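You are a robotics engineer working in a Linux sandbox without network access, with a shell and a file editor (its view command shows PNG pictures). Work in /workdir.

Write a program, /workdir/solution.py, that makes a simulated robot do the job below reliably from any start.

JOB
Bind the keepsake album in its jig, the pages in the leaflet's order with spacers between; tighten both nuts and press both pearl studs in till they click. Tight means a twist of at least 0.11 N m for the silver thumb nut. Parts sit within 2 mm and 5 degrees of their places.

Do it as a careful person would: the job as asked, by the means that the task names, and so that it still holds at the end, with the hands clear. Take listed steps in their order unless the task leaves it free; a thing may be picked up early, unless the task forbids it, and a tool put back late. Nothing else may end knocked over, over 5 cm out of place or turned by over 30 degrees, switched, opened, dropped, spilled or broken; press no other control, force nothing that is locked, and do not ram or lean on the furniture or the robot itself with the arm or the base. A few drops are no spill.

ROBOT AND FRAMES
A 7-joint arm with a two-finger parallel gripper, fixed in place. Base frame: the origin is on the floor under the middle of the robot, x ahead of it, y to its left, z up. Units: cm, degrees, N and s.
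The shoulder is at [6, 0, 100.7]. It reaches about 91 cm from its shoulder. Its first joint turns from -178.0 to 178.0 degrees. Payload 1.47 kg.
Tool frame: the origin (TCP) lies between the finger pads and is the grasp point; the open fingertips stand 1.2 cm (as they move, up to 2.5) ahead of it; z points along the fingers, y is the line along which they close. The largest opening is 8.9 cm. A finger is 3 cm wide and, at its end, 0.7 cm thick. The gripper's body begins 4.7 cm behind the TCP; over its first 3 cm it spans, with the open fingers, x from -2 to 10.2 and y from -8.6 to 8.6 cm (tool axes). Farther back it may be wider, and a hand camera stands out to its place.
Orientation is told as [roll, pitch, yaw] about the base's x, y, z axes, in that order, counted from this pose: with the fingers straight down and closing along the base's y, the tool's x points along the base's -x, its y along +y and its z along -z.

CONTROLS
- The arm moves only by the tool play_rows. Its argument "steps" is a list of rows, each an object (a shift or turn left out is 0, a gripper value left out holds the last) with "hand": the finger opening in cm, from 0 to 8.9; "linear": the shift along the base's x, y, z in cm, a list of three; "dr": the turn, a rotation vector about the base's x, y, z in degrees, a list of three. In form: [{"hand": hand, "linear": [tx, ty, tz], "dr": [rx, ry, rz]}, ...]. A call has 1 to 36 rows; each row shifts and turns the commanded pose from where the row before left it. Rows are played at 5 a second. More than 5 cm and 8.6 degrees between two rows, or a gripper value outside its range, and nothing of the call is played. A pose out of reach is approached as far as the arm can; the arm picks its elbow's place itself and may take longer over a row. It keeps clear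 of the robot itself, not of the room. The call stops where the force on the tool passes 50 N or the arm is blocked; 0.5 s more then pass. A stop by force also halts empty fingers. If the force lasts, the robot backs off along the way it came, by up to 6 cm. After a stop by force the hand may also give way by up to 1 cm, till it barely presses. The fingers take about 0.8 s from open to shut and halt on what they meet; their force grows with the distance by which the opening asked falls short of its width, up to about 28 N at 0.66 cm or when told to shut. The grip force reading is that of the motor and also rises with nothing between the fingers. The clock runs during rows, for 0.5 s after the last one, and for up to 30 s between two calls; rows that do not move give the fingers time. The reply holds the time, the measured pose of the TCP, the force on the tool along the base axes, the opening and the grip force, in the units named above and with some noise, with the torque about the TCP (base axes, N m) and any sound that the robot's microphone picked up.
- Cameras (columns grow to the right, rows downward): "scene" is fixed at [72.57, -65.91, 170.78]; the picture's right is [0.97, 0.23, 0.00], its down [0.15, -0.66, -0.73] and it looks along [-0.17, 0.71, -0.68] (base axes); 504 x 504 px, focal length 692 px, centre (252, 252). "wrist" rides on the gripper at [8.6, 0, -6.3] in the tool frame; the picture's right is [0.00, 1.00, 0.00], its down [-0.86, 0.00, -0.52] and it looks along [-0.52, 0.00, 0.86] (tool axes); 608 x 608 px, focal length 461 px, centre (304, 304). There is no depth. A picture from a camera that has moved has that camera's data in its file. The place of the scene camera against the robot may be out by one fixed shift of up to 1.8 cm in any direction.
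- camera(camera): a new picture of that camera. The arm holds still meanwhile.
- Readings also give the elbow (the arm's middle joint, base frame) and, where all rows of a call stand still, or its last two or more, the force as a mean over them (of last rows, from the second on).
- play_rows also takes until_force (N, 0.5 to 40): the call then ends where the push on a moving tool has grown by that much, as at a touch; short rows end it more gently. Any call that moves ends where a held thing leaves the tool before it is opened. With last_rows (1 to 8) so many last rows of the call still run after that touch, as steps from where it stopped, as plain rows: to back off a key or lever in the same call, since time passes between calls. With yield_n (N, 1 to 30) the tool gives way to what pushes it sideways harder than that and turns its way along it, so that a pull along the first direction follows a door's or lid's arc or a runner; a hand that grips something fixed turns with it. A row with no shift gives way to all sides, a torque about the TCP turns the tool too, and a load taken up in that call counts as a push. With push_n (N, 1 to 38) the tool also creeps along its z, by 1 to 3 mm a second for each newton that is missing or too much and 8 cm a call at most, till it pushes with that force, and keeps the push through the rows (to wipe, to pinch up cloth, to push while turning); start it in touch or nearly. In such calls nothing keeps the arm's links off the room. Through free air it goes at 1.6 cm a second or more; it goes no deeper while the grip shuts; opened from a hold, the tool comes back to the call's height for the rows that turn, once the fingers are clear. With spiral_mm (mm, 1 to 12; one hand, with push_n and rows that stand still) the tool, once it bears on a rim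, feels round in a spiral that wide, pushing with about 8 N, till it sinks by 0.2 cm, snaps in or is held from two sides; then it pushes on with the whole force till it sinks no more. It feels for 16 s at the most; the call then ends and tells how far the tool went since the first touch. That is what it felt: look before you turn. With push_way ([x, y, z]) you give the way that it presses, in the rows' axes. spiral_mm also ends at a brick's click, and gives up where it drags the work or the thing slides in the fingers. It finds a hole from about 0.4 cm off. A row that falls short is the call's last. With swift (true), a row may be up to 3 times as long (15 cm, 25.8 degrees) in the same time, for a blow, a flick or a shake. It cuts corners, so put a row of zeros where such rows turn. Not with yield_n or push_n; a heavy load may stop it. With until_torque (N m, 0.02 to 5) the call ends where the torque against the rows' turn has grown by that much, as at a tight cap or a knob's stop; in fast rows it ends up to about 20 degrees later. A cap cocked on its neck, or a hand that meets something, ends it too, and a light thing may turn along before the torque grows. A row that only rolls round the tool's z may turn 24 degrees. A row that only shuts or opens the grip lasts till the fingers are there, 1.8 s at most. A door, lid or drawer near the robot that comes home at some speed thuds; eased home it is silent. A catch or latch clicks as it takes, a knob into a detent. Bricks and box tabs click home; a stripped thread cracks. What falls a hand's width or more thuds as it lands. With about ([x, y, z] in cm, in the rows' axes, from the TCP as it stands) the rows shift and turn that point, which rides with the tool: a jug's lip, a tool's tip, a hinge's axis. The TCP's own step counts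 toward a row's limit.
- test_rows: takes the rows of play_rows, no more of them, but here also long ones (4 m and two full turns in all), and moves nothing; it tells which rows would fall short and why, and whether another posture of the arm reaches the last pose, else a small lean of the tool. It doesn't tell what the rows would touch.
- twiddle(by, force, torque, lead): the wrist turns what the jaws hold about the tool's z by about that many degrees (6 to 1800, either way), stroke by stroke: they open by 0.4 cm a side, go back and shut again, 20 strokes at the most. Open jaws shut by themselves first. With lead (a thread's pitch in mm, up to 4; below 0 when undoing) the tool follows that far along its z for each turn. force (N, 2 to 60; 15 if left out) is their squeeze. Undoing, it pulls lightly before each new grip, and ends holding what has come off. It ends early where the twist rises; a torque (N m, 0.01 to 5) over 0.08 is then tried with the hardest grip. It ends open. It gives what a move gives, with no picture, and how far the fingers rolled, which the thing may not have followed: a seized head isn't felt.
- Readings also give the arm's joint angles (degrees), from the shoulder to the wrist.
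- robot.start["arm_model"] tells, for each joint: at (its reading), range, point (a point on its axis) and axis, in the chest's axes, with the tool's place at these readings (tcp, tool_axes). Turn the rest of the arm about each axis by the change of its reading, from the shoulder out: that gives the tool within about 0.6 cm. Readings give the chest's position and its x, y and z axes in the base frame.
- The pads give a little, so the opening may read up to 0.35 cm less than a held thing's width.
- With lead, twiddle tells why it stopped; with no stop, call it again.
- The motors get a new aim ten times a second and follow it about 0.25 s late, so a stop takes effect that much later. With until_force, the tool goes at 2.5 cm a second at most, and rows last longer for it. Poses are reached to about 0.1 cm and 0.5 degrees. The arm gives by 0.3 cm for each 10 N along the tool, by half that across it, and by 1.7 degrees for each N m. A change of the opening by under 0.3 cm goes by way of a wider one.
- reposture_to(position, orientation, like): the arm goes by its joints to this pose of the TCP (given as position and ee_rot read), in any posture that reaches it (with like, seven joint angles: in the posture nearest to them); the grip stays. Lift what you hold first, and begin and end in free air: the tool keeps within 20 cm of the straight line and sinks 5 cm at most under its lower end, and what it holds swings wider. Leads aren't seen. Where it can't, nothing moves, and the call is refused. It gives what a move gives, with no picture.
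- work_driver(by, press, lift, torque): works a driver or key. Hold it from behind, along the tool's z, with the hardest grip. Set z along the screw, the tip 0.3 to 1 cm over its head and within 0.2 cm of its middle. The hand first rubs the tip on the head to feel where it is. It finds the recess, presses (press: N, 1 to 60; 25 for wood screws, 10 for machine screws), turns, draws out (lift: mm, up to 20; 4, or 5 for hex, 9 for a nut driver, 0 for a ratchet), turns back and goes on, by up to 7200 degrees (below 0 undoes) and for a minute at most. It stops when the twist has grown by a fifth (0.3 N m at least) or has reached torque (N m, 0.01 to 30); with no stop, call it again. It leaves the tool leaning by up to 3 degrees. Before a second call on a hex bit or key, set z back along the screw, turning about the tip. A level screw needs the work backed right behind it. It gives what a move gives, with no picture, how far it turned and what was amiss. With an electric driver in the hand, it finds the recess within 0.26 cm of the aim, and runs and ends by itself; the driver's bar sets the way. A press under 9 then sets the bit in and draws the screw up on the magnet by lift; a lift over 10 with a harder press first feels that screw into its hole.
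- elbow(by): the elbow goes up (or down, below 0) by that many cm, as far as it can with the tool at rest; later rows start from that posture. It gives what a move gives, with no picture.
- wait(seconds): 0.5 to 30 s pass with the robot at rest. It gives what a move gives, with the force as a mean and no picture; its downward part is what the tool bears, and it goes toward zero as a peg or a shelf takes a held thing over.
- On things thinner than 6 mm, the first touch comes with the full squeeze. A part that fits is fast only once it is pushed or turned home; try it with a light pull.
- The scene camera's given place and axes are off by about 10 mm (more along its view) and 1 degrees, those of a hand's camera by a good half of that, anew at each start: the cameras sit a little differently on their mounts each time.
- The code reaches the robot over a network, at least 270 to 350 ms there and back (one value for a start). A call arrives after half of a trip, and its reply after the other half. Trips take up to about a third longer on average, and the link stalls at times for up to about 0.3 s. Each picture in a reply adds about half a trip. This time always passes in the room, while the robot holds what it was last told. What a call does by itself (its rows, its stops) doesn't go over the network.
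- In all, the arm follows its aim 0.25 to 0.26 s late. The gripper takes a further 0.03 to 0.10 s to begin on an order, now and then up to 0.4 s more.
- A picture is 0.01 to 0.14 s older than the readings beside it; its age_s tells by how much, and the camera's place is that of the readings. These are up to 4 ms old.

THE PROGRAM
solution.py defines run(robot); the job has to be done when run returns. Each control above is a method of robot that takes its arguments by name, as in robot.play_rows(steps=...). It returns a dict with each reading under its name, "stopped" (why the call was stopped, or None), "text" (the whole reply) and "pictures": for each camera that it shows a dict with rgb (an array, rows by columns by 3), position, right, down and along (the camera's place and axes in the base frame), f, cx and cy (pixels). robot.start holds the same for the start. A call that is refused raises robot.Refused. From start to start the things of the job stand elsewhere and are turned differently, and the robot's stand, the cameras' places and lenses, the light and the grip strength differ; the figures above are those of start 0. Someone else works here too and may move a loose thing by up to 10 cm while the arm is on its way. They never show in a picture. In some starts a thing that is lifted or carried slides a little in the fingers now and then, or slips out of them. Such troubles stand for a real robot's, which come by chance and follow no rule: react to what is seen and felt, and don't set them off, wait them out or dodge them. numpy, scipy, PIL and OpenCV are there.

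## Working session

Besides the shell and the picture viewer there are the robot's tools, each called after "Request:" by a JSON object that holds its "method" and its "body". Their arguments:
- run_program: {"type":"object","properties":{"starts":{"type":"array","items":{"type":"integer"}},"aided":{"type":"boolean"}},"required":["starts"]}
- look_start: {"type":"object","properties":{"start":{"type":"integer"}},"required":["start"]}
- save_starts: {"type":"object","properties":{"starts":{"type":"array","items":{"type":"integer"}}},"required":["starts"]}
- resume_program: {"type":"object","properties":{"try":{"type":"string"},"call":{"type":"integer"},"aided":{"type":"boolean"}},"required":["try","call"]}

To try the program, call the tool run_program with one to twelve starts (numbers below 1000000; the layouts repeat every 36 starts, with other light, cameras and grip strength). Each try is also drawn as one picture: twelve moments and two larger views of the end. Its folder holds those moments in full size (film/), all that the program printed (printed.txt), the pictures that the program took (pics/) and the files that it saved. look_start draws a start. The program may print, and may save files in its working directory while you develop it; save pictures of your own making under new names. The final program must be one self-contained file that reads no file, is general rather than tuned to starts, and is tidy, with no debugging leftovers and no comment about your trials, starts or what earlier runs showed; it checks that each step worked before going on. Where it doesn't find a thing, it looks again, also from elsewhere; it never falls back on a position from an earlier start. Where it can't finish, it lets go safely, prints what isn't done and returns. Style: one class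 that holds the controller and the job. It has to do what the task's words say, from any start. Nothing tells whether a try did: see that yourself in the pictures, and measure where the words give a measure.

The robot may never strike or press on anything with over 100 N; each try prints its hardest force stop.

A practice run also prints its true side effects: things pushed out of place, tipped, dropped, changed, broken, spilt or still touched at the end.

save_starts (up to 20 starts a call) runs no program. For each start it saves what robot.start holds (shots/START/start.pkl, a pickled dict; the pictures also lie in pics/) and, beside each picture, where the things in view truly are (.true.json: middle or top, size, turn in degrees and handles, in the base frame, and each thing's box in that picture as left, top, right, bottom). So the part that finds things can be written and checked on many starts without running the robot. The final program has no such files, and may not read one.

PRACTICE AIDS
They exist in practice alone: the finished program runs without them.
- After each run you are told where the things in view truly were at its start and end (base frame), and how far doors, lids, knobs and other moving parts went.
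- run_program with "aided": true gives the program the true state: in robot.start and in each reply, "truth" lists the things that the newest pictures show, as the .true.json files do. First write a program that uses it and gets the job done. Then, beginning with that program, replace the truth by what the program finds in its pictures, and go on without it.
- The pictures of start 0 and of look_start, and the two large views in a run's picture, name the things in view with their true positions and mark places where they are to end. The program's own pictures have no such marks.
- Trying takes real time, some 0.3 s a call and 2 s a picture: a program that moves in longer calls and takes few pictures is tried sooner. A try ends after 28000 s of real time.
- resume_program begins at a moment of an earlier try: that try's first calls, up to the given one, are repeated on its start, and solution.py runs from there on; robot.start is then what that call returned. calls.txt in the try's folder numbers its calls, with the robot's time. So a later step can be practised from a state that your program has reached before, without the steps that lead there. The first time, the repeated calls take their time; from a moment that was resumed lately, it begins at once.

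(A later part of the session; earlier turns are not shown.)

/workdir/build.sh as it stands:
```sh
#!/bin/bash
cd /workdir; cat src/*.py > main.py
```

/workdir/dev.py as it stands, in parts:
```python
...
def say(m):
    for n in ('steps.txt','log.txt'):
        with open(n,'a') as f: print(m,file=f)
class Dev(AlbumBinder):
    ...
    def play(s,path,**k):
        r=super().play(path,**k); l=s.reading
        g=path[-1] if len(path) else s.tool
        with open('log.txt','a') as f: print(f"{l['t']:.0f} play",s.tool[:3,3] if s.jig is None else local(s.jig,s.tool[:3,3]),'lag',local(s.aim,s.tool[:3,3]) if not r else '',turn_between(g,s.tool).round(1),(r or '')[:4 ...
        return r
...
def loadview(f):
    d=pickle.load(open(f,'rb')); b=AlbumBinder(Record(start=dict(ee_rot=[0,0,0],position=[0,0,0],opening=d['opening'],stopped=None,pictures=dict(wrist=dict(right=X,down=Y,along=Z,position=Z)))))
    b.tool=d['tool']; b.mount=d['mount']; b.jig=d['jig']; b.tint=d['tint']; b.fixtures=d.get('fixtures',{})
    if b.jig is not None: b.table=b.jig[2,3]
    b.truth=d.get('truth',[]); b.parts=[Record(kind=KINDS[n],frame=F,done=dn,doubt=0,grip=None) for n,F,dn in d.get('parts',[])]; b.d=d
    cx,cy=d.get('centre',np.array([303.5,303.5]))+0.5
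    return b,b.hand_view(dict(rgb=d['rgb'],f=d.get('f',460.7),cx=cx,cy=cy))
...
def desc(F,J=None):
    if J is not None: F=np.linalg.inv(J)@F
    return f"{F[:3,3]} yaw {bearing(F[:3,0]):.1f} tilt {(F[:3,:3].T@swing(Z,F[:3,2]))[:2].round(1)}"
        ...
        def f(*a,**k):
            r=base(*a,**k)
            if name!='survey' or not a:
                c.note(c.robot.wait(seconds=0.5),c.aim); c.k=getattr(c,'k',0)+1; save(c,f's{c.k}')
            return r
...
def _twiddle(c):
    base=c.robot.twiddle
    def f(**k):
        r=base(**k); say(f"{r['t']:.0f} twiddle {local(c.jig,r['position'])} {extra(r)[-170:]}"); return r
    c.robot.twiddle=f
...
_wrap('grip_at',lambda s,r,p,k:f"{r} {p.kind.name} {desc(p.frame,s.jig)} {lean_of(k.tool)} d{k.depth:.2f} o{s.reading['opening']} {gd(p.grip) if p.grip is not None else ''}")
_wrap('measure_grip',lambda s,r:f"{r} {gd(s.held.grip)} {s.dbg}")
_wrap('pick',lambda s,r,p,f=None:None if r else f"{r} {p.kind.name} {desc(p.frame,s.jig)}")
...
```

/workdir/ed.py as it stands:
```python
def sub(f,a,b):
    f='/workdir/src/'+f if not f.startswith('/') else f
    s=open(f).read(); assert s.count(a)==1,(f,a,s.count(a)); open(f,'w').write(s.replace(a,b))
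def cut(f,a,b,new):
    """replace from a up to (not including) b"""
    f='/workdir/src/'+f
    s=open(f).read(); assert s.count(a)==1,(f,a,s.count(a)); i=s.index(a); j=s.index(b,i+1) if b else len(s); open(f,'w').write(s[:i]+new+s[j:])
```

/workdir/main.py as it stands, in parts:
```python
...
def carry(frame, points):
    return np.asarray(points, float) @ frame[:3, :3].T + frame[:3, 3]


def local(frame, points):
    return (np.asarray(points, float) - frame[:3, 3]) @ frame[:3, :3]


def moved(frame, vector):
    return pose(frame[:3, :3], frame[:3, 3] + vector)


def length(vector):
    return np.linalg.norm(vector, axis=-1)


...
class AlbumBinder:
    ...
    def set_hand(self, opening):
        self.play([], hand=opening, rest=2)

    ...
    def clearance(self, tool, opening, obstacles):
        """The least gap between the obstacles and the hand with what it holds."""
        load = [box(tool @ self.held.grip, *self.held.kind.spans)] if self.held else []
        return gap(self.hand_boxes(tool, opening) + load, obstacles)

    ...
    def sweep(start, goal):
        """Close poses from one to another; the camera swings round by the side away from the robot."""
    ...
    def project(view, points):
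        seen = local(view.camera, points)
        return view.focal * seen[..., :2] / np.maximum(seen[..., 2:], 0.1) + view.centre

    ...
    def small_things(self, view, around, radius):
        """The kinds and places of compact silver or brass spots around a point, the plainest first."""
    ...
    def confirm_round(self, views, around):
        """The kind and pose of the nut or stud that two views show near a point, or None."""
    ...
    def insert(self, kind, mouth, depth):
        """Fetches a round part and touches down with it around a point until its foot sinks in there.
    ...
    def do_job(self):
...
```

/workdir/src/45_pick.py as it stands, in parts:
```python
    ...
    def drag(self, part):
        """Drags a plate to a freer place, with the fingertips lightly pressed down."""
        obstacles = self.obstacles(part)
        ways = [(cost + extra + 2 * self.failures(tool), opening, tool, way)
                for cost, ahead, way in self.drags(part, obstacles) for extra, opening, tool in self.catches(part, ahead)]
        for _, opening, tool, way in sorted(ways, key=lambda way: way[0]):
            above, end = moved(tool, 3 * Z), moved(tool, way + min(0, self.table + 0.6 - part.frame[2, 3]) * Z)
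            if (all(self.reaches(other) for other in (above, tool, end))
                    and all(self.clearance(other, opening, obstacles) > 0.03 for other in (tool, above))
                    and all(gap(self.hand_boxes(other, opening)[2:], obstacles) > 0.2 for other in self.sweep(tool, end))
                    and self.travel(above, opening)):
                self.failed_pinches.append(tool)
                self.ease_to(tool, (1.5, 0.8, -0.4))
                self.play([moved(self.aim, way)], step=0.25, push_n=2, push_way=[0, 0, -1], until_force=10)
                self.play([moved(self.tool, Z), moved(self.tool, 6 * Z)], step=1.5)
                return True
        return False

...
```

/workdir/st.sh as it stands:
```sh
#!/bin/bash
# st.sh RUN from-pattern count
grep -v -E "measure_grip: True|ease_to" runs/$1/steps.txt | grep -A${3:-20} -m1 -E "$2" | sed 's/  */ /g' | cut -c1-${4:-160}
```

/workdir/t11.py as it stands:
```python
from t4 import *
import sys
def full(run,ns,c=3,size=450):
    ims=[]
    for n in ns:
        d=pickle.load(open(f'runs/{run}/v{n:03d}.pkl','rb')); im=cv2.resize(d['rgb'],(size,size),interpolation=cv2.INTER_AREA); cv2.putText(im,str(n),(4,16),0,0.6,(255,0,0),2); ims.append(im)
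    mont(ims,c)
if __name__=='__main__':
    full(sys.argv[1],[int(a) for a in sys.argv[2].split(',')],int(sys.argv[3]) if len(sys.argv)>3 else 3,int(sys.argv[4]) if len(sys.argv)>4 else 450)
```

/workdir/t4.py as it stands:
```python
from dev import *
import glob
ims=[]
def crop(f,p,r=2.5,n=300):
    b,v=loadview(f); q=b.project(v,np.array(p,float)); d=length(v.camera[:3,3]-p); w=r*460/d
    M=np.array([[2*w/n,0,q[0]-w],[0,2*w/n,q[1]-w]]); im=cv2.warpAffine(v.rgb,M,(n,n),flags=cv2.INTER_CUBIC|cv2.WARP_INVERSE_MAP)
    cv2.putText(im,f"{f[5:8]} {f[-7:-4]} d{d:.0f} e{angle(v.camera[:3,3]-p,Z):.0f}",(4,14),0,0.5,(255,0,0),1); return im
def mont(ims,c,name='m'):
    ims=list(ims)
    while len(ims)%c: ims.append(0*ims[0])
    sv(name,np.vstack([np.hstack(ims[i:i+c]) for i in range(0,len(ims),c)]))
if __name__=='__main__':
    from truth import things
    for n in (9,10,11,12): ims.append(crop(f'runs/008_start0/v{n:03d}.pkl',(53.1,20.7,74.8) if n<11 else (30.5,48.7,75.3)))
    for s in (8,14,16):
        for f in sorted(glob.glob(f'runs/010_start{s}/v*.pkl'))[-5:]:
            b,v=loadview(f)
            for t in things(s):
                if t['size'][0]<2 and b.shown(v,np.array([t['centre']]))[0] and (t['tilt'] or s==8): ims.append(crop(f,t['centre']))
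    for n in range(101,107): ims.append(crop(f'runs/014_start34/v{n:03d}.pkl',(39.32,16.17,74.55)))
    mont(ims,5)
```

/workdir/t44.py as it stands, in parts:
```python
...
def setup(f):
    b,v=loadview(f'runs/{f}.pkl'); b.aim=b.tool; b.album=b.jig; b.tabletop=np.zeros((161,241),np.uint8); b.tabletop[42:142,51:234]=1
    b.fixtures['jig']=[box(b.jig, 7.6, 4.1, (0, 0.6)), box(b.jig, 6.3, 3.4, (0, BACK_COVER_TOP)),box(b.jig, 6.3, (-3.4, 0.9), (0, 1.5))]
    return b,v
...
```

```bash
cd /workdir && cat > e1.py <<'E'
from ed import *
sub('45_pick.py','''                    and all(self.clearance(other, opening, obstacles) > 0.03 for other in (tool, above))
''','''                    and all(self.clearance(other, opening, obstacles) > 0.03
                            for other in (tool, above, *self.sweep(tool, moved(tool, way))))
''')
E
python e1.py; ./build.sh; python t44.py | grep -v pinch; cat > drop3.py <<'E'
import sys; sys.path.insert(0,'/workdir')
from dev import *
import dev
class Dropper(Dev):
    def follow(s,path,opening=None):
        part=s.held
        if (part and path and len(path)>3 and length(local(s.jig,(path[-1]@part.grip)[:3,3])[:2])<5 and s.step not in s.falls and s.rng.random()<(0.25 if part.kind.flat else 0.6)):
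            k=max(1,len(path)-s.rng.integers(0,5)); s.play(path[:k],rest=0)
            s.falls[s.step]=part.kind.name
            say(f"{s.reading['t']:.0f} DROP {part.kind.name} {k}/{len(path)} {desc(s.tool@part.grip,s.jig)}")
            s.set_hand(part.kind.width+0.8); s.set_hand(max(0,part.kind.width-1.5)); return False
        return super().follow(path,opening)
    @property
    def step(s): return sum(p.done for p in s.parts)
def run(robot):
    c=Dropper(robot); c.falls={}; c.rng=np.random.default_rng(int(robot.start['pictures']['wrist']['rgb'].sum())%100000); dev._twiddle(c)
    c.do_job(); print('t',c.reading['t'],c.step,c.falls)
E
cp drop3.py solution.py; sed -i "s/_wrap('measure_grip'/_wrap('see_grip'/" dev.py; sed -i 's/measure_grip: True/see_grip: True/' st.sh
```

```text
   drag from [4.46 6.37 0.25] lean 0 yaw -42 0.0
   way [-3.   -0.14  0.  ]
   True 1.1
   drag from [ 6.92 -1.14 -0.19] lean 0 yaw -46 8.9
   way [-3.    0.05  0.  ]
   True 0.5
   drag from [ 8.39 -3.11  1.77] lean 1 yaw -141 0.0
   way [ 2.98 -0.31  0.  ]
   True 0.1
   drag from [ 0.58 -4.3   1.84] lean 26 yaw -45 0.0
   way [ 0.01 -3.    0.  ]
   True 0.2
   drag from [-6.32 -6.    0.25] lean 7 yaw 45 0.0
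   way [3.   0.01 0.  ]
   True 1.5
```

Request:
{"method": "run_program", "body": {"starts": [1003,1004,213,215,220,221], "aided": true}}

```text
start 1003: the program ran to its end; ended at 1318 s after 551 calls; force stops 0; side effects: none; picture: runs/045_start1003/film.png
truly, at the start (base frame, cm): spacer strip middle [41.4, 30.5, 75.8], turned -45.0 degrees; pink page middle [83.8, -0.1, 75.9], turned -42.0 degrees; spacer strip middle [44.2, 33.3, 75.8], turned -45.0 degrees; yellow page middle [79.2, 15.1, 75.9], turned -42.0 degrees; spacer strip middle [47.0, 36.1, 75.8], turned -45.0 degrees; green page middle [78.4, -6.2, 75.9], turned -42.0 degrees; spacer strip middle [49.8, 39.0, 75.8], turned -45.0 degrees; blue page middle [73.8, 9.0, 75.9], turned -42.0 degrees; spacer strip middle [52.7, 41.8, 75.8], turned -45.0 degrees; purple page middle [68.3, 2.9, 75.9], turned -42.0 degrees; spacer strip middle [55.5, 44.6, 75.8], turned -45.0 degrees; front cover middle [56.9, 20.6, 74.2], turned -11.0 degrees; silver thumb nut middle [46.3, 22.7, 74.5], turned -81.0 degrees; pearl stud middle [62.5, 59.0, 74.8], turned -91.0 degrees; silver thumb nut middle [32.2, 32.7, 74.5], turned 162.0 degrees; pearl stud middle [31.3, 41.7, 74.8], turned 67.0 degrees
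truly, at the end (base frame, cm): pink page middle [63.2, 28.9, 75.9], turned -45.0 degrees; spacer strip middle [64.5, 30.2, 76.1], turned -45.0 degrees; yellow page middle [63.1, 28.8, 76.5], turned -45.0 degrees; spacer strip middle [64.5, 30.1, 76.7], turned -45.0 degrees; green page middle [63.1, 28.8, 77.1], turned -45.0 degrees; blue page middle [63.0, 28.7, 77.7], turned -45.0 degrees; spacer strip middle [64.3, 30.1, 78.0], turned -45.0 degrees; purple page middle [63.0, 28.7, 78.4], turned -44.0 degrees; spacer strip middle [53.0, 46.7, 75.8], turned -49.0 degrees; front cover middle [55.2, 22.7, 74.2], turned -10.0 degrees; silver thumb nut middle [46.3, 22.7, 74.5], turned -81.0 degrees; pearl stud middle [62.5, 59.0, 74.8], turned -91.0 degrees; silver thumb nut middle [32.2, 32.7, 74.5], turned 162.0 degrees; pearl stud middle [29.8, 43.5, 74.8], turned 64.0 degrees; spacer rest middle [43.3, 42.6, 74.8], turned -48.0 degrees; back cover middle [63.0, 28.8, 77.3], turned -45.0 degrees
Stopped, since a purple page does not lie flat on the stack. Not done: stacking the album, tightening the nuts, pressing in the studs, seating the album in its jig.
t 1318.1 9 {4: 'spacer', 5: 'green page', 9: 'purple page'}

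start 1004: the program ran to its end; ended at 1835 s after 710 calls; force stops 0; side effects: none; picture: runs/045_start1004/film.png
truly, at the start (base frame, cm): spacer strip middle [26.1, 23.5, 75.8], turned -37.0 degrees; pink page middle [69.5, -6.3, 75.9], turned -48.0 degrees; spacer strip middle [28.5, 26.7, 75.8], turned -37.0 degrees; yellow page middle [66.6, 9.4, 75.9], turned -48.0 degrees; spacer strip middle [30.9, 29.8, 75.8], turned -37.0 degrees; green page middle [63.4, -11.7, 75.9], turned -48.0 degrees; spacer strip middle [33.4, 33.0, 75.8], turned -37.0 degrees; blue page middle [60.5, 3.9, 75.9], turned -48.0 degrees; spacer strip middle [35.8, 36.2, 75.8], turned -37.0 degrees; purple page middle [54.4, -1.6, 75.9], turned -48.0 degrees; spacer strip middle [38.2, 39.4, 75.8], turned -37.0 degrees; front cover middle [41.5, 12.5, 74.2], turned -166.0 degrees; silver thumb nut middle [45.9, 53.3, 74.5], turned -2.0 degrees; pearl stud middle [42.5, 51.5, 74.8], turned -129.0 degrees; silver thumb nut middle [35.4, 20.3, 74.5], turned -112.0 degrees; pearl stud middle [46.6, 31.5, 74.8], turned 144.0 degrees
truly, at the end (base frame, cm): spacer strip middle [50.1, 23.0, 75.2], turned -45.0 degrees; pink page middle [48.8, 21.6, 75.7], turned -45.0 degrees; spacer strip middle [50.1, 22.9, 75.8], turned -45.0 degrees; yellow page middle [48.8, 21.6, 76.3], turned -45.0 degrees; green page middle [48.8, 21.6, 77.0], turned -45.0 degrees; spacer strip middle [50.1, 23.0, 77.0], turned -45.0 degrees; blue page middle [48.8, 21.6, 77.6], turned -45.0 degrees; purple page middle [48.8, 21.7, 78.2], turned -45.0 degrees; front cover middle [48.7, 21.7, 78.7], turned -45.0 degrees; silver thumb nut middle [52.6, 20.4, 79.4], turned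 57.0 degrees; pearl stud middle [50.9, 18.3, 79.5], turned -125.0 degrees; silver thumb nut middle [47.6, 25.5, 79.4], turned -177.0 degrees; pearl stud middle [45.4, 23.8, 79.4], turned -142.0 degrees; back cover middle [48.8, 21.6, 77.2], turned -45.0 degrees; album leaflet middle [64.3, 34.3, 87.3], turned -44.0 degrees; spacer rest middle [28.2, 34.9, 74.8], turned -41.0 degrees
Stopped, since the front cover is not in its place. Not done: pressing in the studs, seating the album in its jig.
t 1834.9 15 {1: 'pink page', 2: 'spacer', 11: 'front cover', 13: 'thumb nut', 15: 'pearl stud'}

start 213: the program ran to its end; ended at 1091 s after 442 calls; force stops 0; side effects: none; picture: runs/045_start213/film.png
truly, at the start (base frame, cm): spacer strip middle [30.8, 34.0, 75.8], turned -45.0 degrees; pink page middle [68.7, 8.4, 75.9], turned -51.0 degrees; spacer strip middle [33.6, 36.8, 75.8], turned -45.0 degrees; yellow page middle [66.5, 24.2, 75.9], turned -51.0 degrees; spacer strip middle [36.4, 39.7, 75.8], turned -45.0 degrees; green page middle [62.3, 3.3, 75.9], turned -51.0 degrees; spacer strip middle [39.2, 42.5, 75.8], turned -45.0 degrees; blue page middle [60.1, 19.0, 75.9], turned -51.0 degrees; spacer strip middle [42.1, 45.3, 75.8], turned -45.0 degrees; purple page middle [53.8, 13.9, 75.9], turned -51.0 degrees; spacer strip middle [44.9, 48.2, 75.8], turned -45.0 degrees; front cover middle [78.5, 16.5, 74.9], turned -142.0 degrees; silver thumb nut middle [42.5, 29.9, 74.5], turned 11.0 degrees; pearl stud middle [54.1, 40.3, 74.8], turned 31.0 degrees; silver thumb nut middle [29.5, 53.5, 74.5], turned 109.0 degrees; pearl stud middle [43.9, 24.1, 74.8], turned -162.0 degrees
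truly, at the end (base frame, cm): pink page middle [52.3, 32.3, 75.7], turned -46.0 degrees; yellow page middle [52.3, 32.3, 76.3], turned -46.0 degrees; green page middle [52.3, 32.3, 77.0], turned -46.0 degrees; blue page middle [52.3, 32.3, 77.6], turned -46.0 degrees; purple page middle [52.3, 32.3, 78.2], turned -46.0 degrees; front cover middle [52.3, 32.3, 78.7], turned -46.0 degrees; silver thumb nut middle [51.1, 36.2, 79.4], turned -67.0 degrees; pearl stud middle [54.1, 40.3, 74.8], turned 31.0 degrees; silver thumb nut middle [54.3, 29.9, 79.5], turned 127.0 degrees; pearl stud middle [43.9, 24.1, 74.8], turned -162.0 degrees; back cover middle [52.3, 32.3, 77.2], turned -46.0 degrees; spacer rest middle [35.6, 43.3, 74.8], turned -45.0 degrees; page rest middle [64.4, 13.7, 74.8], turned -51.0 degrees; album leaflet middle [68.3, 44.9, 87.3], turned -45.0 degrees
Stopped, since no thumb nut was found. Not done: tightening the nuts, pressing in the studs, seating the album in its jig.
t 1091.3 13 {1: 'pink page', 13: 'thumb nut'}

start 215: the program ran to its end; ended at 1783 s after 714 calls; force stops 0; side effects: none; picture: runs/045_start215/film.png
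truly, at the start (base frame, cm): spacer strip middle [39.2, 24.5, 75.8], turned -37.0 degrees; pink page middle [77.4, -0.7, 75.9], turned -47.0 degrees; spacer strip middle [41.6, 27.7, 75.8], turned -37.0 degrees; yellow page middle [74.2, 14.9, 75.9], turned -47.0 degrees; spacer strip middle [44.1, 30.8, 75.8], turned -37.0 degrees; green page middle [68.3, -2.1, 75.9], turned 135.0 degrees; spacer strip middle [46.5, 34.0, 75.8], turned -37.0 degrees; blue page middle [68.2, 9.3, 75.9], turned -47.0 degrees; spacer strip middle [48.9, 37.2, 75.8], turned -37.0 degrees; purple page middle [58.2, 6.1, 75.9], turned 165.0 degrees; spacer strip middle [51.4, 40.4, 75.8], turned -37.0 degrees; front cover middle [86.7, 6.0, 75.5], turned -80.0 degrees; silver thumb nut middle [47.7, 12.9, 74.5], turned -17.0 degrees; pearl stud middle [54.9, 52.5, 74.8], turned -77.0 degrees; silver thumb nut middle [49.8, 49.1, 74.5], turned 53.0 degrees; pearl stud middle [56.5, 55.7, 74.8], turned -140.0 degrees
truly, at the end (base frame, cm): pink page middle [59.4, 25.1, 75.7], turned -44.0 degrees; spacer strip middle [60.8, 26.5, 75.8], turned -44.0 degrees; yellow page middle [59.4, 25.2, 76.3], turned -44.0 degrees; spacer strip middle [60.7, 26.5, 76.4], turned -45.0 degrees; green page middle [59.4, 25.2, 76.9], turned -45.0 degrees; spacer strip middle [60.7, 26.5, 77.0], turned -45.0 degrees; blue page middle [59.4, 25.2, 77.6], turned -45.0 degrees; spacer strip middle [60.7, 26.6, 77.6], turned -45.0 degrees; purple page middle [59.4, 25.2, 78.2], turned -45.0 degrees; spacer strip middle [60.7, 26.6, 78.2], turned -45.0 degrees; front cover middle [59.4, 25.2, 78.7], turned -45.0 degrees; silver thumb nut middle [58.2, 29.1, 79.4], turned -64.0 degrees; pearl stud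 middle [54.9, 52.5, 74.8], turned -77.0 degrees; silver thumb nut middle [67.7, 29.3, 74.5], turned -140.0 degrees; pearl stud middle [56.5, 55.7, 74.8], turned -140.0 degrees; spacer rest middle [42.8, 34.3, 74.8], turned -37.0 degrees
Stopped, since no thumb nut was found. Not done: tightening the nuts, pressing in the studs, seating the album in its jig.
t 1782.8 13 {1: 'pink page', 6: 'spacer', 10: 'spacer', 12: 'thumb nut', 13: 'thumb nut'}

start 220: the program ran to its end; ended at 1291 s after 529 calls; force stops 0; side effects: none; picture: runs/045_start220/film.png
truly, at the start (base frame, cm): spacer strip middle [30.8, 41.1, 75.8], turned -45.0 degrees; pink page middle [70.7, 14.4, 75.9], turned -44.0 degrees; spacer strip middle [33.6, 43.9, 75.8], turned -45.0 degrees; yellow page middle [66.5, 29.7, 75.9], turned -44.0 degrees; spacer strip middle [36.4, 46.7, 75.8], turned -45.0 degrees; green page middle [65.0, 8.4, 75.9], turned -44.0 degrees; spacer strip middle [39.2, 49.6, 75.8], turned -45.0 degrees; blue page middle [60.8, 23.8, 75.9], turned -44.0 degrees; spacer strip middle [42.1, 52.4, 75.8], turned -45.0 degrees; purple page middle [50.9, 19.9, 75.9], turned 97.0 degrees; spacer strip middle [44.9, 55.2, 75.8], turned -45.0 degrees; front cover middle [83.8, 20.1, 75.2], turned 71.0 degrees; silver thumb nut middle [41.1, 32.2, 74.5], turned -111.0 degrees; pearl stud middle [53.5, 48.3, 74.8], turned -122.0 degrees; silver thumb nut middle [23.5, 52.4, 74.5], turned -13.0 degrees; pearl stud middle [24.1, 41.2, 74.8], turned 91.0 degrees
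truly, at the end (base frame, cm): pink page middle [52.3, 39.3, 75.7], turned -45.0 degrees; yellow page middle [52.3, 39.3, 76.3], turned -45.0 degrees; green page middle [52.4, 39.3, 77.0], turned -46.0 degrees; blue page middle [52.3, 39.3, 77.6], turned -46.0 degrees; purple page middle [52.3, 39.3, 78.2], turned -46.0 degrees; front cover middle [52.3, 39.3, 78.7], turned -46.0 degrees; silver thumb nut middle [53.7, 40.6, 79.4], turned 139.0 degrees; pearl stud middle [53.5, 48.3, 74.8], turned -122.0 degrees; silver thumb nut middle [51.2, 43.2, 79.4], turned -44.0 degrees; pearl stud middle [24.1, 41.2, 74.8], turned 91.0 degrees; back cover middle [52.3, 39.3, 77.2], turned -45.0 degrees; page rest middle [65.8, 19.1, 74.8], turned -43.0 degrees; spacer rest middle [35.6, 50.4, 74.8], turned -45.0 degrees
Stopped, since no thumb nut was found. Not done: tightening the nuts, pressing in the studs, seating the album in its jig.
t 1290.5 13 {10: 'spacer', 12: 'thumb nut'}

start 221: the program ran to its end; ended at 1866 s after 718 calls; force stops 0; side effects: none; picture: runs/045_start221/film.png
truly, at the start (base frame, cm): spacer strip middle [30.8, 26.9, 75.8], turned -45.0 degrees; pink page middle [71.6, 0.2, 75.9], turned -45.0 degrees; spacer strip middle [33.6, 29.8, 75.8], turned -45.0 degrees; yellow page middle [67.8, 15.6, 75.9], turned -45.0 degrees; spacer strip middle [36.4, 32.6, 75.8], turned -45.0 degrees; green page middle [65.8, -5.6, 75.9], turned -45.0 degrees; spacer strip middle [39.2, 35.4, 75.8], turned -45.0 degrees; blue page middle [62.0, 9.8, 75.9], turned -45.0 degrees; spacer strip middle [42.1, 38.3, 75.8], turned -45.0 degrees; purple page middle [56.2, 4.0, 75.9], turned -45.0 degrees; spacer strip middle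 [44.9, 41.1, 75.8], turned -45.0 degrees; front cover middle [79.1, 7.4, 75.8], turned -66.0 degrees; silver thumb nut middle [46.0, 58.3, 74.5], turned -34.0 degrees; pearl stud middle [51.0, 14.2, 74.8], turned 143.0 degrees; silver thumb nut middle [41.1, 16.1, 74.5], turned -96.0 degrees; pearl stud middle [24.1, 39.1, 74.8], turned -161.0 degrees
truly, at the end (base frame, cm): pink page middle [52.2, 25.2, 75.7], turned -45.0 degrees; yellow page middle [52.3, 25.2, 76.3], turned -45.0 degrees; green page middle [52.3, 25.2, 76.9], turned -45.0 degrees; blue page middle [52.3, 25.2, 77.6], turned -45.0 degrees; purple page middle [52.3, 25.2, 78.2], turned -45.0 degrees; spacer strip middle [53.6, 26.5, 78.2], turned -45.0 degrees; front cover middle [52.3, 25.2, 78.7], turned -45.0 degrees; silver thumb nut middle [56.2, 24.0, 79.4], turned 99.0 degrees; pearl stud middle [54.4, 21.9, 79.5], turned 124.0 degrees; silver thumb nut middle [51.1, 29.1, 79.4], turned 143.0 degrees; pearl stud middle [48.9, 27.4, 79.4], turned -90.0 degrees; back cover middle [52.3, 25.2, 77.2], turned -45.0 degrees; spacer rest middle [35.6, 36.2, 74.8], turned -45.0 degrees; album leaflet middle [67.0, 38.0, 87.3], turned -46.0 degrees; page rest middle [66.8, 5.0, 74.8], turned -45.0 degrees
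Stopped, since the front cover is not in its place. Not done: pressing in the studs, seating the album in its jig.
t 1865.3 15 {3: 'yellow page', 4: 'spacer', 12: 'thumb nut', 14: 'pearl stud', 15: 'pearl stud'}
```

```bash
cd /workdir; cat > lastdrop.sh <<'E'
#!/bin/bash
# lastdrop.sh RUN n
tac runs/$1/steps.txt | sed '/DROP/q' | tac | grep -v -E "see_grip: True|ease_to|twiddle" | head -${2:-14} | sed 's/  */ /g' | cut -c1-${3:-150}
E
chmod +x lastdrop.sh; for r in 1004 221 213 215 220; do echo == $r; ./lastdrop.sh 045_start$r 13; done
```

```text
== 1004
1818 DROP pearl stud 18/18 [ 3.66 -0.92 7.13] yaw 59.5 tilt [-0.2 -0. ]
1823 v132 insert: False pearl stud mouth [ 3.82 -0.82 5.04] foot None
1835 v134 go_home: [ 36. -15. -3. 117. -1. 78. -101.]
== 221
1848 DROP pearl stud 7/7 [ 3.89 -0.76 7.21] yaw 15.1 tilt [ 0.3 -0.3]
1853 v140 insert: False pearl stud mouth [ 3.87 -0.76 4.97] foot None
1865 v142 go_home: [ 36. -15. -3. 117. -1. 78. -102.]
== 213
890 DROP thumb nut 15/16 [ 3.02 -0.19 7.73] yaw 44.4 tilt [-0.8 -0.2]
896 v63 insert: False thumb nut mouth [3.61 1.98 5.75] foot None
907 v65 view_album: [-0.09 0.12 5. ] yaw -0.6 tilt [-3. -0.1]
929 v68 lose: thumb nut was [ 3.06 -0.21 1.5 ] now [[2.8, -0.4, 5.8]]
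929 v68 examine: False thumb nut [ 3.06 -0.21 1.5 ] yaw 44.4 tilt [-0.7 -0.3]
951 v71 lose: thumb nut was [ 2.81 -0.38 5.8 ] now [[2.6, -0.3, 5.8]]
951 v71 examine: False thumb nut [ 2.81 -0.38 5.8 ] yaw 45.0 tilt [0. 0.]
966 v72 go_home: [ 37. -14. -4. 117. -1. 78. -101.]
979 v74 lose: thumb nut was [ 2.61 -0.28 5.8 ] now [[2.8, -0.2, 5.8]]
979 v74 examine: False thumb nut [ 2.61 -0.28 5.8 ] yaw 45.0 tilt [0. 0.]
994 v77 lose: thumb nut was [ 2.81 -0.18 5.8 ] now []
994 v77 examine: False thumb nut [ 2.81 -0.18 5.8 ] yaw 45.0 tilt [0. 0.]
1091 v92 go_home: [ 37. -14. -3. 117. -1. 78. -102.]
== 215
1648 DROP thumb nut 13/16 [-2.33 2.71 9.86] yaw 44.7 tilt [0.4 0. ]
1650.0 HEARD thud
1654 v125 insert: False thumb nut mouth [3.58 2.04 5.81] foot None
1661 v127 view_album: [-0.07 0.15 4.98] yaw -0.1 tilt [-3.3 -1. ]
1679 v130 lose: thumb nut was [-2.24 2.7 1.5 ] now []
1679 v130 examine: False thumb nut [-2.24 2.7 1.5 ] yaw 44.6 tilt [ 0.4 -0.1]
1783 v145 go_home: [ 37. -15. -3. 117. -1. 78. -101.]
== 220
781 DROP thumb nut 7/7 [-3.45 1.97 7.85] yaw 74.8 tilt [0.2 0.1]
786 v62 insert: False thumb nut mouth [-3.56 2.07 5.73] foot None
794 v64 view_album: [0.02 0.23 4.84] yaw -0.2 tilt [-0.7 0.1]
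800 v66 examine: False pearl stud [-5.52 7.29 0.75] yaw 45.0 tilt [ 0. -0.]
811 v68 examine: True thumb nut [-29.62 -10.99 0.65] yaw 45.0 tilt [-0. -0.]
832 v69 grip_at: True thumb nut [-29.62 -10.99 0.65] yaw 45.0 tilt [-0. -0.] lean 0 yaw -45 d0.60 o1.71 [-0.45 -0.02 2.13] pitch 0.3 roll 0.2
837 v69 follow: FAILED path 15 stopped in row 17: the held thing left the tool; the commanded pose is now the measured one [47. 39. -5. 84. 4. 57. -4.
839 v69 insert: False thumb nut mouth [-3.55 2.1 5.73] foot None
848 v71 view_album: [0.02 0.22 4.88] yaw -0.2 tilt [-0.8 0. ]
858 v73 examine: False pearl stud [-5.53 7.31 0.75] yaw 45.0 tilt [ 0. -0.]
873 v76 examine: True thumb nut [-12.89 1.8 1.24] yaw -45.3 tilt [-174.2 34.8]
873 v76 pick: None thumb nut [-12.89 1.8 1.24] yaw -45.3 tilt [-174.2 34.8]
898 v77 grip_at: True thumb nut [-12.89 1.8 1.24] yaw -45.3 tilt [-174.2 34.8] lean 20 yaw -45 d0.40 o1.75 [ 0.89 -0.02 2.4 ] pitch 161.6 roll 2.3
```

```bash
cd /workdir && ./lastdrop.sh 045_start220 40 | tail -24; cat > t46.py <<'E'
from t4 import *
from dev import *
import sys
def crop(f,c=(0,0,4),r=8,size=400):
    b,v=loadview(f'runs/{f}.pkl'); c=carry(b.jig,c); p=b.project(v,c); h=int(460*r/length(v.camera[:3,3]-c))
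    im=cv2.getRectSubPix(v.rgb.astype(np.uint8),(2*h,2*h),tuple(np.clip(p,0,607))); im=cv2.resize(im,(size,size)); cv2.putText(im,f[9:],(4,16),0,0.6,(255,0,0),2); return im
if __name__=='__main__': mont([crop(f) for f in sys.argv[1:]],4)
E
python t46.py 045_start1004/v133 045_start1004/v134 045_start221/v141 045_start213/v068 045_start213/v069 045_start213/v070 045_start215/v130 045_start220/v064
```

```text
781 DROP thumb nut 7/7 [-3.45 1.97 7.85] yaw 74.8 tilt [0.2 0.1]
786 v62 insert: False thumb nut mouth [-3.56 2.07 5.73] foot None
794 v64 view_album: [0.02 0.23 4.84] yaw -0.2 tilt [-0.7 0.1]
800 v66 examine: False pearl stud [-5.52 7.29 0.75] yaw 45.0 tilt [ 0. -0.]
811 v68 examine: True thumb nut [-29.62 -10.99 0.65] yaw 45.0 tilt [-0. -0.]
832 v69 grip_at: True thumb nut [-29.62 -10.99 0.65] yaw 45.0 tilt [-0. -0.] lean 0 yaw -45 d0.60 o1.71 [-0.45 -0.02 2.13] pitch 0.3 roll 0.2
837 v69 follow: FAILED path 15 stopped in row 17: the held thing left the tool; the commanded pose is now the measured one [47. 39. -5. 84. 4. 57. -4.
839 v69 insert: False thumb nut mouth [-3.55 2.1 5.73] foot None
848 v71 view_album: [0.02 0.22 4.88] yaw -0.2 tilt [-0.8 0. ]
858 v73 examine: False pearl stud [-5.53 7.31 0.75] yaw 45.0 tilt [ 0. -0.]
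873 v76 examine: True thumb nut [-12.89 1.8 1.24] yaw -45.3 tilt [-174.2 34.8]
873 v76 pick: None thumb nut [-12.89 1.8 1.24] yaw -45.3 tilt [-174.2 34.8]
898 v77 grip_at: True thumb nut [-12.89 1.8 1.24] yaw -45.3 tilt [-174.2 34.8] lean 20 yaw -45 d0.40 o1.75 [ 0.89 -0.02 2.4 ] pitch 161.6 roll 2.3
918 v78 put_down: [ 2.02 -11.17 7.58] lean 56 yaw -75
930 v80 examine: True thumb nut [ 1.48 -11.09 0.65] yaw 45.0 tilt [0. 0.]
950 v81 grip_at: False thumb nut [ 1.5 -11.17 1.5 ] yaw 45.0 tilt [0. 0.] lean 0 yaw -165 d0.60 o2.46 [ 0.06 -0.05 2.07] pitch 0.2 roll -0.2
950 v81 pick: False thumb nut [ 1.5 -11.17 1.5 ] yaw 45.0 tilt [0. 0.]
963 v83 examine: True thumb nut [ 1.37 -11.09 0.65] yaw 45.0 tilt [-0. -0.]
984 v84 grip_at: True thumb nut [ 1.37 -11.09 0.65] yaw 45.0 tilt [-0. -0.] lean 0 yaw -195 d0.60 o1.77 [0.01 0.04 2.13] pitch -0.0 roll -0.1
1008 v87 insert: True thumb nut mouth [-3.55 2.09 5.72] foot [-3.51 2.09 5.38]
1189 v87 tighten: True [-3.45 2.1 11.96] joints allow a turn about the tool's z of: [170.0, -220.0]
1196 v89 view_album: [-0.02 0.14 4.94] yaw -0.7 tilt [-3.6 -0.2]
1290 v104 go_home: [ 36. -14. -3. 117. -1. 78. -102.]
```

View /workdir/v/m.png

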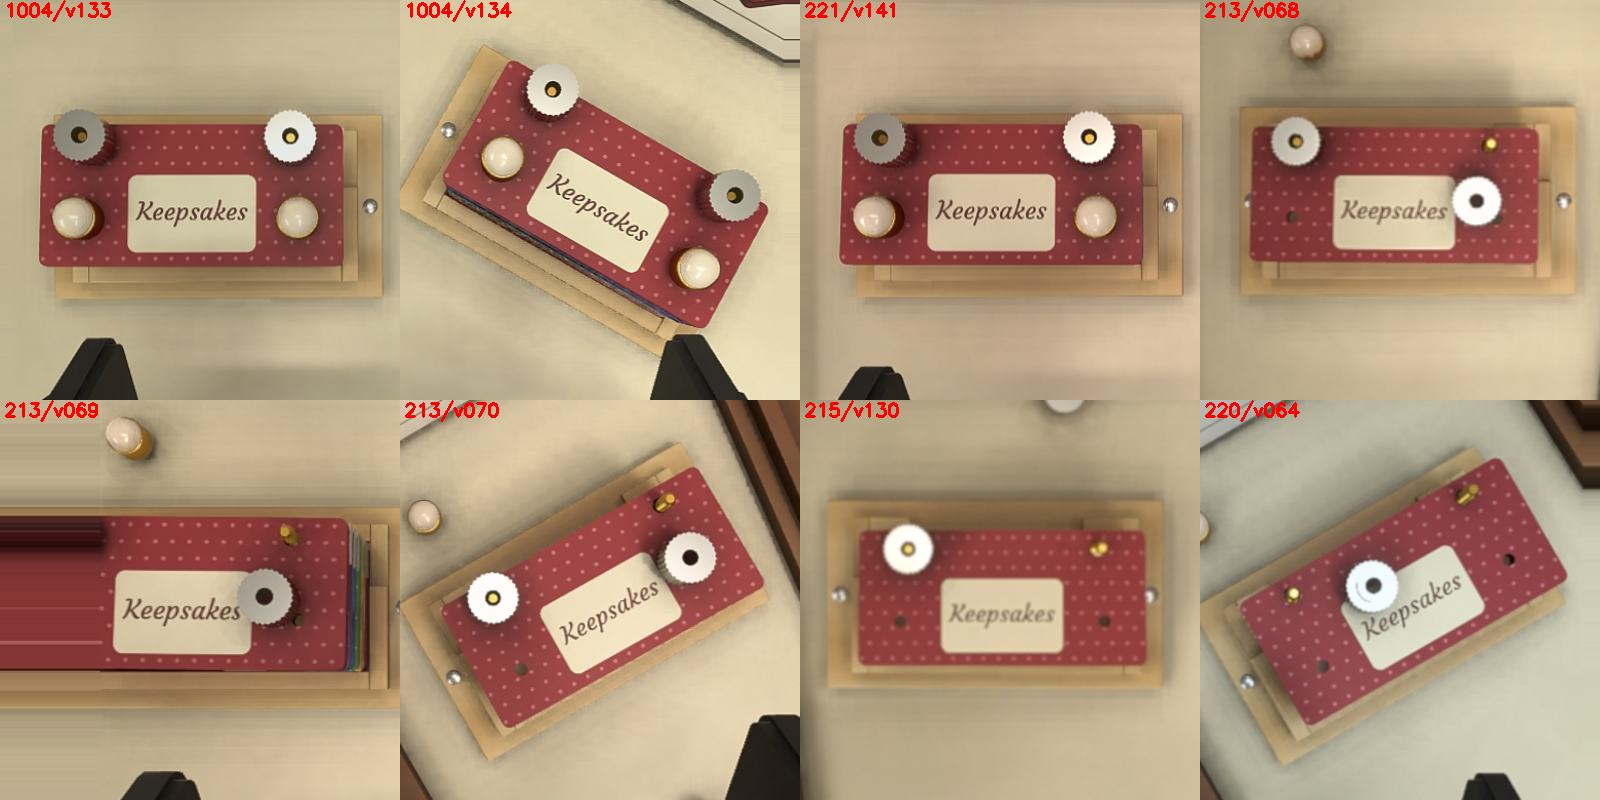

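```bash
cd /workdir && cat > t47.py <<'E'
from dev import *
import glob
def L(r,n): return loadview(f'runs/045_start{r}/v{n:03d}.pkl')
b,v1=L(213,69); _,v2=L(213,70); ar=carry(b.jig,(2.81,-0.38,5.8))
for v in (v1,v2): print([(k.name,local(b.jig,p)) for k,p in b.small_things(v,ar,5)])
of=b.fit
def f(*a,**k):
    r=of(*a,**k); print('   fit',a[1].name,desc(a[2],b.jig),'->',desc(r[0],b.jig),r[1],b.dbg); return r
b.fit=f; print(b.confirm_round([v1,v2],ar))
for r,ns in ((220,range(90,95)),(215,range(130,136))):
  for n in ns:
    b,v=L(r,n); print(r,n,local(b.jig,v.camera[:3,3]).round(),[(k.name[6],local(b.jig,p)[:2].round(1).tolist()) for k,p in (b.small_things(v,carry(b.jig,(0,0,5.7)),6) if r==220 else b.small_things(v,carry(b.jig,(0,0,0.9)),16))])
E
python t47.py; python t11.py 045_start215 130,133 2 600
```

```text
[('pearl stud', array([-1.39,  4.62,  5.8 ])), ('thumb nut', array([ 7.81, -0.48,  5.8 ]))]
[('thumb nut', array([ 2.91, -0.38,  5.8 ])), ('pearl stud', array([3.41, 1.92, 5.8 ]))]
   fit thumb nut [ 6.32 -0.1  -2.27] yaw 44.9 tilt [ 8.3 -1.1] -> [ 6.39 -0.28 -2.47] yaw 45.4 tilt [-2.9  9.1] 0.40606060606060607 (array([0.38, 0.32, 0.56, 0.38]), np.float64(-0.01))
   fit thumb nut [ 6.42 -0.22 -2.48] yaw 45.0 tilt [0. 0.] -> [ 6.42 -0.26 -2.47] yaw 45.0 tilt [-0.  0.] 0.42138364779874216 (array([0.35, 0.24, 0.65, 0.46]), np.float64(-0.01))
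   fit thumb nut [ 6.43 -0.54 -2.42] yaw -33.4 tilt [  8.4 -77.8] -> [ 6.46 -0.29 -2.35] yaw -18.6 tilt [  7.7 -63.5] 0.5136612021857924 (array([0.37, 0.34, 0.77, 0.57]), np.float64(-0.0))
   fit thumb nut [ 6.44  0.21 -1.52] yaw -98.3 tilt [  9.5 -89.7] -> [ 6.53  0.4  -1.83] yaw -147.3 tilt [ 10.  -97.2] 0.3404255319148936 (array([0.25, 0.34, 0.54, 0.29]), np.float64(-0.0))
None
220 90 [-22.  -6.  38.] [('s', [-1.4, 2.7])]
220 91 [-26.  12.  34.] []
220 92 [ 0. -5. 34.] [('s', [-4.7, 5.7]), ('n', [-6.0, -0.7]), ('n', [6.0, -0.7]), ('s', [-1.8, 2.8]), ('s', [3.6, 1.9]), ('s', [-6.0, 2.2])]
220 93 [28. -5. 40.] []
220 94 [42.  4. 40.] []
215 130 [-2.  2. 32.] []
215 131 [-22.  -5.  38.] [('s', [1.2, 4.1])]
215 132 [-26.  12.  34.] []
215 133 [ 0. -4. 34.] []
215 134 [28. -4. 40.] []
215 135 [38. -1. 39.] []
```

View /workdir/v/m.png

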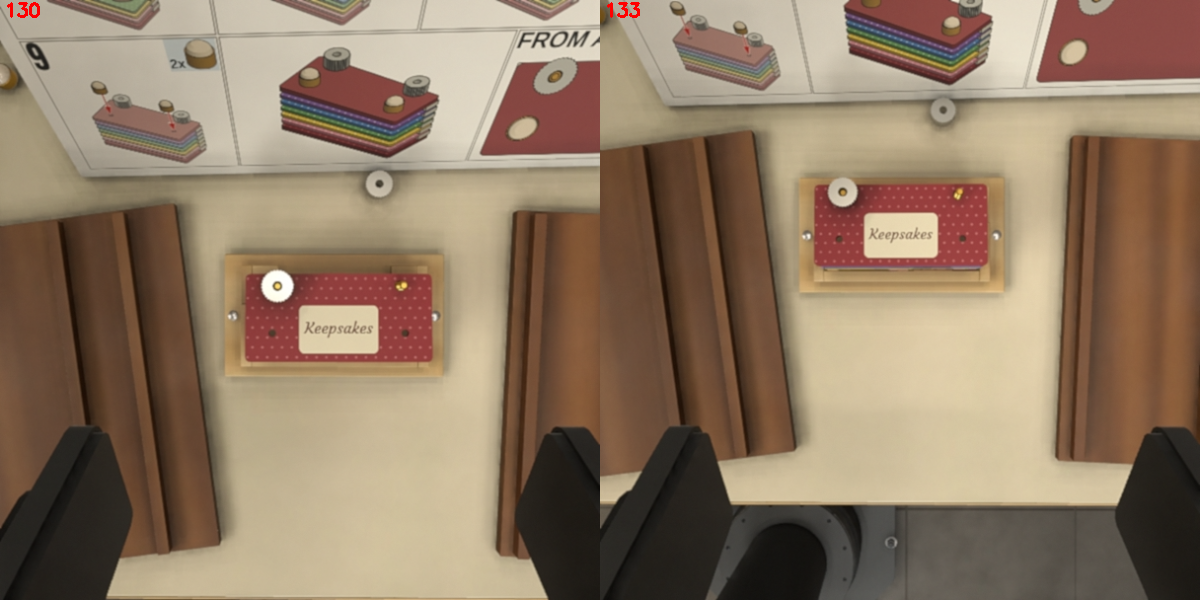

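```bash
cd /workdir && grep -E "DROP|drag|grip_at|on_posts|press_down|FAILED|put_down" runs/045_start1003/steps.txt | tail -n +9 | sed 's/  */ /g' | cut -c1-140; grep -E "DROP|drag|FAILED|hook|swivel" runs/045_start{1004,213,215,220,221}/steps.txt | sed 's/  */ /g; s/runs.045_start//; s/.steps.txt//' | cut -c1-140
```

```text
288 v27 grip_at: True spacer [-16.5 -5.92 2.14] yaw -0.0 tilt [-0.5 0.8] lean 1 yaw -45 d0.55 o1.41 [-0.06 0. 1.95] pitch -0.2 roll 0.7
290 DROP spacer 5/9 [-6. -2.38 6.96] yaw -0.0 tilt [0.1 0.4]
303 v29 on_posts: spacer False [0.04 0. 0. 0. 0. ]
352 v34 grip_at: True spacer [-6.07 -4.85 0.96] yaw -5.8 tilt [7.4 4.6] lean 2 yaw -231 d0.55 o1.43 [2.55 0.06 2.39] pitch 7.2 roll 7.2
367 v35 put_down: [ 11.88 -12.94 7.86] lean 7 yaw -135
389 v37 grip_at: True spacer [ 11.99 -10.08 0.42] yaw 89.9 tilt [0. 0.] lean 0 yaw -135 d0.35 o1.42 [0.01 0.05 2.23] pitch 0.1 roll -0.4
417 v39 on_posts: spacer [-0.02 0.08 0.19] yaw -0.5 tilt [ 0. -0.] [0.83 1. 1. 1. 0.75]
434 v40 grip_at: True green page [ 35.67 -13.59 1.88] yaw 2.8 tilt [-0.2 0.2] lean 7 yaw -42 d0.55 o5.2 [-0.07 -0.04 1.79] pitch -7.4 roll 0
439 DROP green page 14/16 [ 2.75 -0.92 10.18] yaw 0.1 tilt [-0. 0.1]
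455 v42 on_posts: green page False [0. 0.04 0.08 0. 0. ]
477 v44 grip_at: True green page [ 2.63 -1.01 2.94] yaw 0.3 tilt [ 0.2 -0.2] lean 0 yaw -225 d0.20 o4.39 [1.55 0.09 2.22] pitch 0.1 roll 0.3
497 v45 put_down: [ 9.44 -16.51 7.74] lean 0 yaw -45
523 v47 grip_at: False green page [ 7.84 -16.45 1.5 ] yaw -179.5 tilt [-0.4 0.8] lean 1 yaw -225 d0.28 o5.86 [0.01 0.25 2.34] pitch -0.2 rol
550 v49 grip_at: True green page [ 7.92 -16.55 0.33] yaw -179.8 tilt [ 0.1 -0.3] lean 0 yaw -45 d0.20 o5.21 [ 0.06 -0.06 1.99] pitch -0.3 ro
580 v51 on_posts: green page [0.09 0.13 0.16] yaw 0.2 tilt [-0.7 0.3] [0.83 1. 1. 0.92 1. ]
598 v52 grip_at: True spacer [-16.51 -1.91 2.14] yaw -0.0 tilt [0.8 1. ] lean 1 yaw -45 d0.55 o1.4 [0.03 0.06 1.95] pitch 0.2 roll -0.8
624 v54 on_posts: spacer [-0.08 -0.07 0.17] yaw 0.2 tilt [0. 0.2] [0.92 1. 1. 1. 0.75]
642 v55 grip_at: True blue page [21.61 -6.19 1.89] yaw 2.9 tilt [ 0.1 -0.4] lean 0 yaw -222 d0.55 o5.19 [0. 0. 1.72] pitch 0.4 roll -0.0
679 v58 on_posts: blue page [-0.02 0.01 0.14] yaw 0.0 tilt [0.2 0.5] [0.92 1. 0.83 0.83 1. ]
698 v59 grip_at: True spacer [-16.47 2.05 2.08] yaw -0.1 tilt [-1.5 -0.5] lean 1 yaw -225 d0.55 o1.44 [-0.03 -0.02 2.01] pitch 0.3 roll -1.2
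759 v64 on_posts: spacer [-0.02 -0.05 0.15] yaw -0.4 tilt [0. 0.3] [0.92 1. 1. 1. 0.75]
777 v65 grip_at: True purple page [ 22.06 -14.4 1.9 ] yaw 2.8 tilt [ 0. -0.4] lean 0 yaw -222 d0.55 o5.22 [-0.01 -0. 1.7 ] pitch -0.0 roll 0
781 DROP purple page 11/12 [ 0.13 0.29 10.42] yaw 0.7 tilt [-0.1 -0.2]
795 v67 on_posts: purple page False [0. 0.08 0. 0. 0. ]
842 v71 drag: True [-0.26 -3.84 2.31] yaw 2.9 tilt [46.5 -2.9] lean 0 yaw 47 end [-1.83 -5.44 9.05]
879 v74 grip_at: True purple page [-7.88 -4.83 1.08] yaw -4.8 tilt [16.8 0.2] lean 14 yaw -50 d0.20 o5.0 [-0.96 -0.07 1.84] pitch -13.8 roll
893 v75 put_down: [ 6.78 -15.99 7.57] lean 13 yaw -45
922 v77 grip_at: False purple page [ 8.08 -15.6 1.5 ] yaw -0.4 tilt [ 0.1 -0.2] lean 0 yaw -46 d0.20 o5.91 [0.04 0.7 1.96] pitch 0.1 roll 0.
950 v79 grip_at: True purple page [ 8.05 -16.08 0.3 ] yaw -0.9 tilt [-0.5 0.1] lean 0 yaw -46 d0.20 o5.24 [ 1.7 -0.03 2.02] pitch -0.1 roll 
953 v79 follow: FAILED path 8 stopped in row 10: the held thing left the tool; the commanded pose is now the measured one [ 28. 42. -3. 79. 
976 v80 put_down: [ 9.8 -16.28 11.1 ] lean 0 yaw -45
1023 v83 drag: True [0.12 0.13 4.94] yaw -0.2 tilt [26.4 0.2] lean 26 yaw -45 end [-0.03 0.84 15.76]
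1056 v85 drag: True [-1.34 -4.87 1.24] yaw 0.5 tilt [11.9 0.2] lean 0 yaw -135 end [-3.22 -6.28 8.42]
1090 v88 grip_at: True purple page [-9.23 -4.75 1.1 ] yaw -2.8 tilt [17.1 0.3] lean 14 yaw -48 d0.14 o4.96 [ 0.52 -0.23 1.48] pitch -14.0 ro
1104 v89 put_down: [ 10.18 -16.06 7.62] lean 14 yaw -45
1132 v91 grip_at: True purple page [ 9.94 -15.98 0.33] yaw 0.1 tilt [-0.1 -0.7] lean 1 yaw -225 d0.20 o5.21 [-0.02 0.11 1.97] pitch -0.2 rol
1133 v91 follow: FAILED path 9 stopped in row 4: the held thing left the tool; the commanded pose is now the measured one [ 23. 27. -9. 111.
1171 v93 put_down: [ 7.99 -16.19 7.71] lean 0 yaw -45
1205 v96 grip_at: False purple page [ 9.67 -16.5 1.49] yaw -0.0 tilt [ 0.3 -0.5] lean 1 yaw -225 d0.20 o5.88 [-0.05 0.04 1.99] pitch -0.3 ro
1232 v98 grip_at: True purple page [ 9.59 -16.03 0.3 ] yaw -0.6 tilt [-0.3 0.2] lean 0 yaw -46 d0.20 o5.21 [ 0.89 -0.18 2. ] pitch -0.2 roll
1260 v100 on_posts: purple page [-0. -0.01 0.32] yaw 0.1 tilt [4.4 0.4] [0.92 1. 0.75 0.83 1. ]
1274 v100 press_down: 4.069999999999999
1279 v101 on_posts: purple page [-0. -0.03 0.31] yaw 0.2 tilt [4.2 0.3] [0.92 1. 0.75 0.92 1. ]
1293 v101 press_down: 4.069999999999999
1298 v102 on_posts: purple page [-0. -0.08 0.31] yaw 0.3 tilt [4.3 0.2] [0.92 1. 0.83 0.83 1. ]
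1312 v102 press_down: 4.069999999999999
1004:154 DROP pink page 12/14 [ 1.77 -3.2 7.27] yaw -0.6 tilt [ 0.1 -0. ]
1004:350 DROP spacer 8/10 [-0.79 -0.97 7.6 ] yaw 0.1 tilt [-0.1 -0.3]
1004:818 DROP front cover 14/17 [-0.68 -3.82 7.62] yaw -15.7 tilt [0.1 0.1]
1004:857 v72 drag: True [-1.38 -4.89 1.64] yaw -0.0 tilt [27.3 -0.5] lean 0 yaw -135 end [-3.06 -6.32 8.54]
1004:1214 DROP thumb nut 21/21 [3.54 2.09 7.68] yaw -15.2 tilt [-0. -0.3]
1004:1818 DROP pearl stud 18/18 [ 3.66 -0.92 7.13] yaw 59.5 tilt [-0.2 -0. ]
213:148 DROP pink page 13/13 [-0.04 0.05 7.61] yaw -0.1 tilt [-0.1 0.2]
213:890 DROP thumb nut 15/16 [ 3.02 -0.19 7.73] yaw 44.4 tilt [-0.8 -0.2]
215:170 DROP pink page 9/13 [ 8.79 -2.38 10.25] yaw -0.9 tilt [-0. 0.3]
215:412 v37 follow: FAILED path 26 stopped in row 28: the held thing left the tool; the commanded pose is now the measured one [ 39. 33. -19
215:542 DROP spacer 5/9 [-7.84 -0.36 10.19] yaw 3.8 tilt [ 0.6 -0.1]
215:843 DROP spacer 9/9 [0.2 2.39 7.67] yaw -0.2 tilt [0.3 0. ]
215:905 v74 drag: True [0.02 5.88 0.4 ] yaw -0.2 tilt [0. 0.] lean 0 yaw 45 end [3.53 5.81 8.71]
215:1057 v85 swivel: True [30.91 -2.16 1.76] yaw -35.2 tilt [ 2.9 -4.4] lean 30 yaw -186
215:1164 DROP thumb nut 11/11 [-3.69 2.24 7.69] yaw 15.1 tilt [0.3 0.2]
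215:1648 DROP thumb nut 13/16 [-2.33 2.71 9.86] yaw 44.7 tilt [0.4 0. ]
220:561 DROP spacer 6/9 [-5.15 3.21 10.08] yaw 0.1 tilt [ 0.2 -0.2]
220:781 DROP thumb nut 7/7 [-3.45 1.97 7.85] yaw 74.8 tilt [0.2 0.1]
220:837 v69 follow: FAILED path 15 stopped in row 17: the held thing left the tool; the commanded pose is now the measured one [47. 39. -5. 
221:241 DROP yellow page 7/10 [ 4.96 1.21 10.2 ] yaw 0.0 tilt [-0.3 -0.1]
221:337 DROP spacer 10/10 [-0.15 2.01 7.59] yaw 0.6 tilt [ 0.1 -0. ]
221:727 DROP thumb nut 7/8 [-4.13 0.68 7.66] yaw 14.9 tilt [ 0.1 -0.3]
221:1423 DROP pearl stud 10/14 [-10.96 -5.05 6.17] yaw 111.3 tilt [-0.2 0.2]
221:1848 DROP pearl stud 7/7 [ 3.89 -0.76 7.21] yaw 15.1 tilt [ 0.3 -0.3]
```

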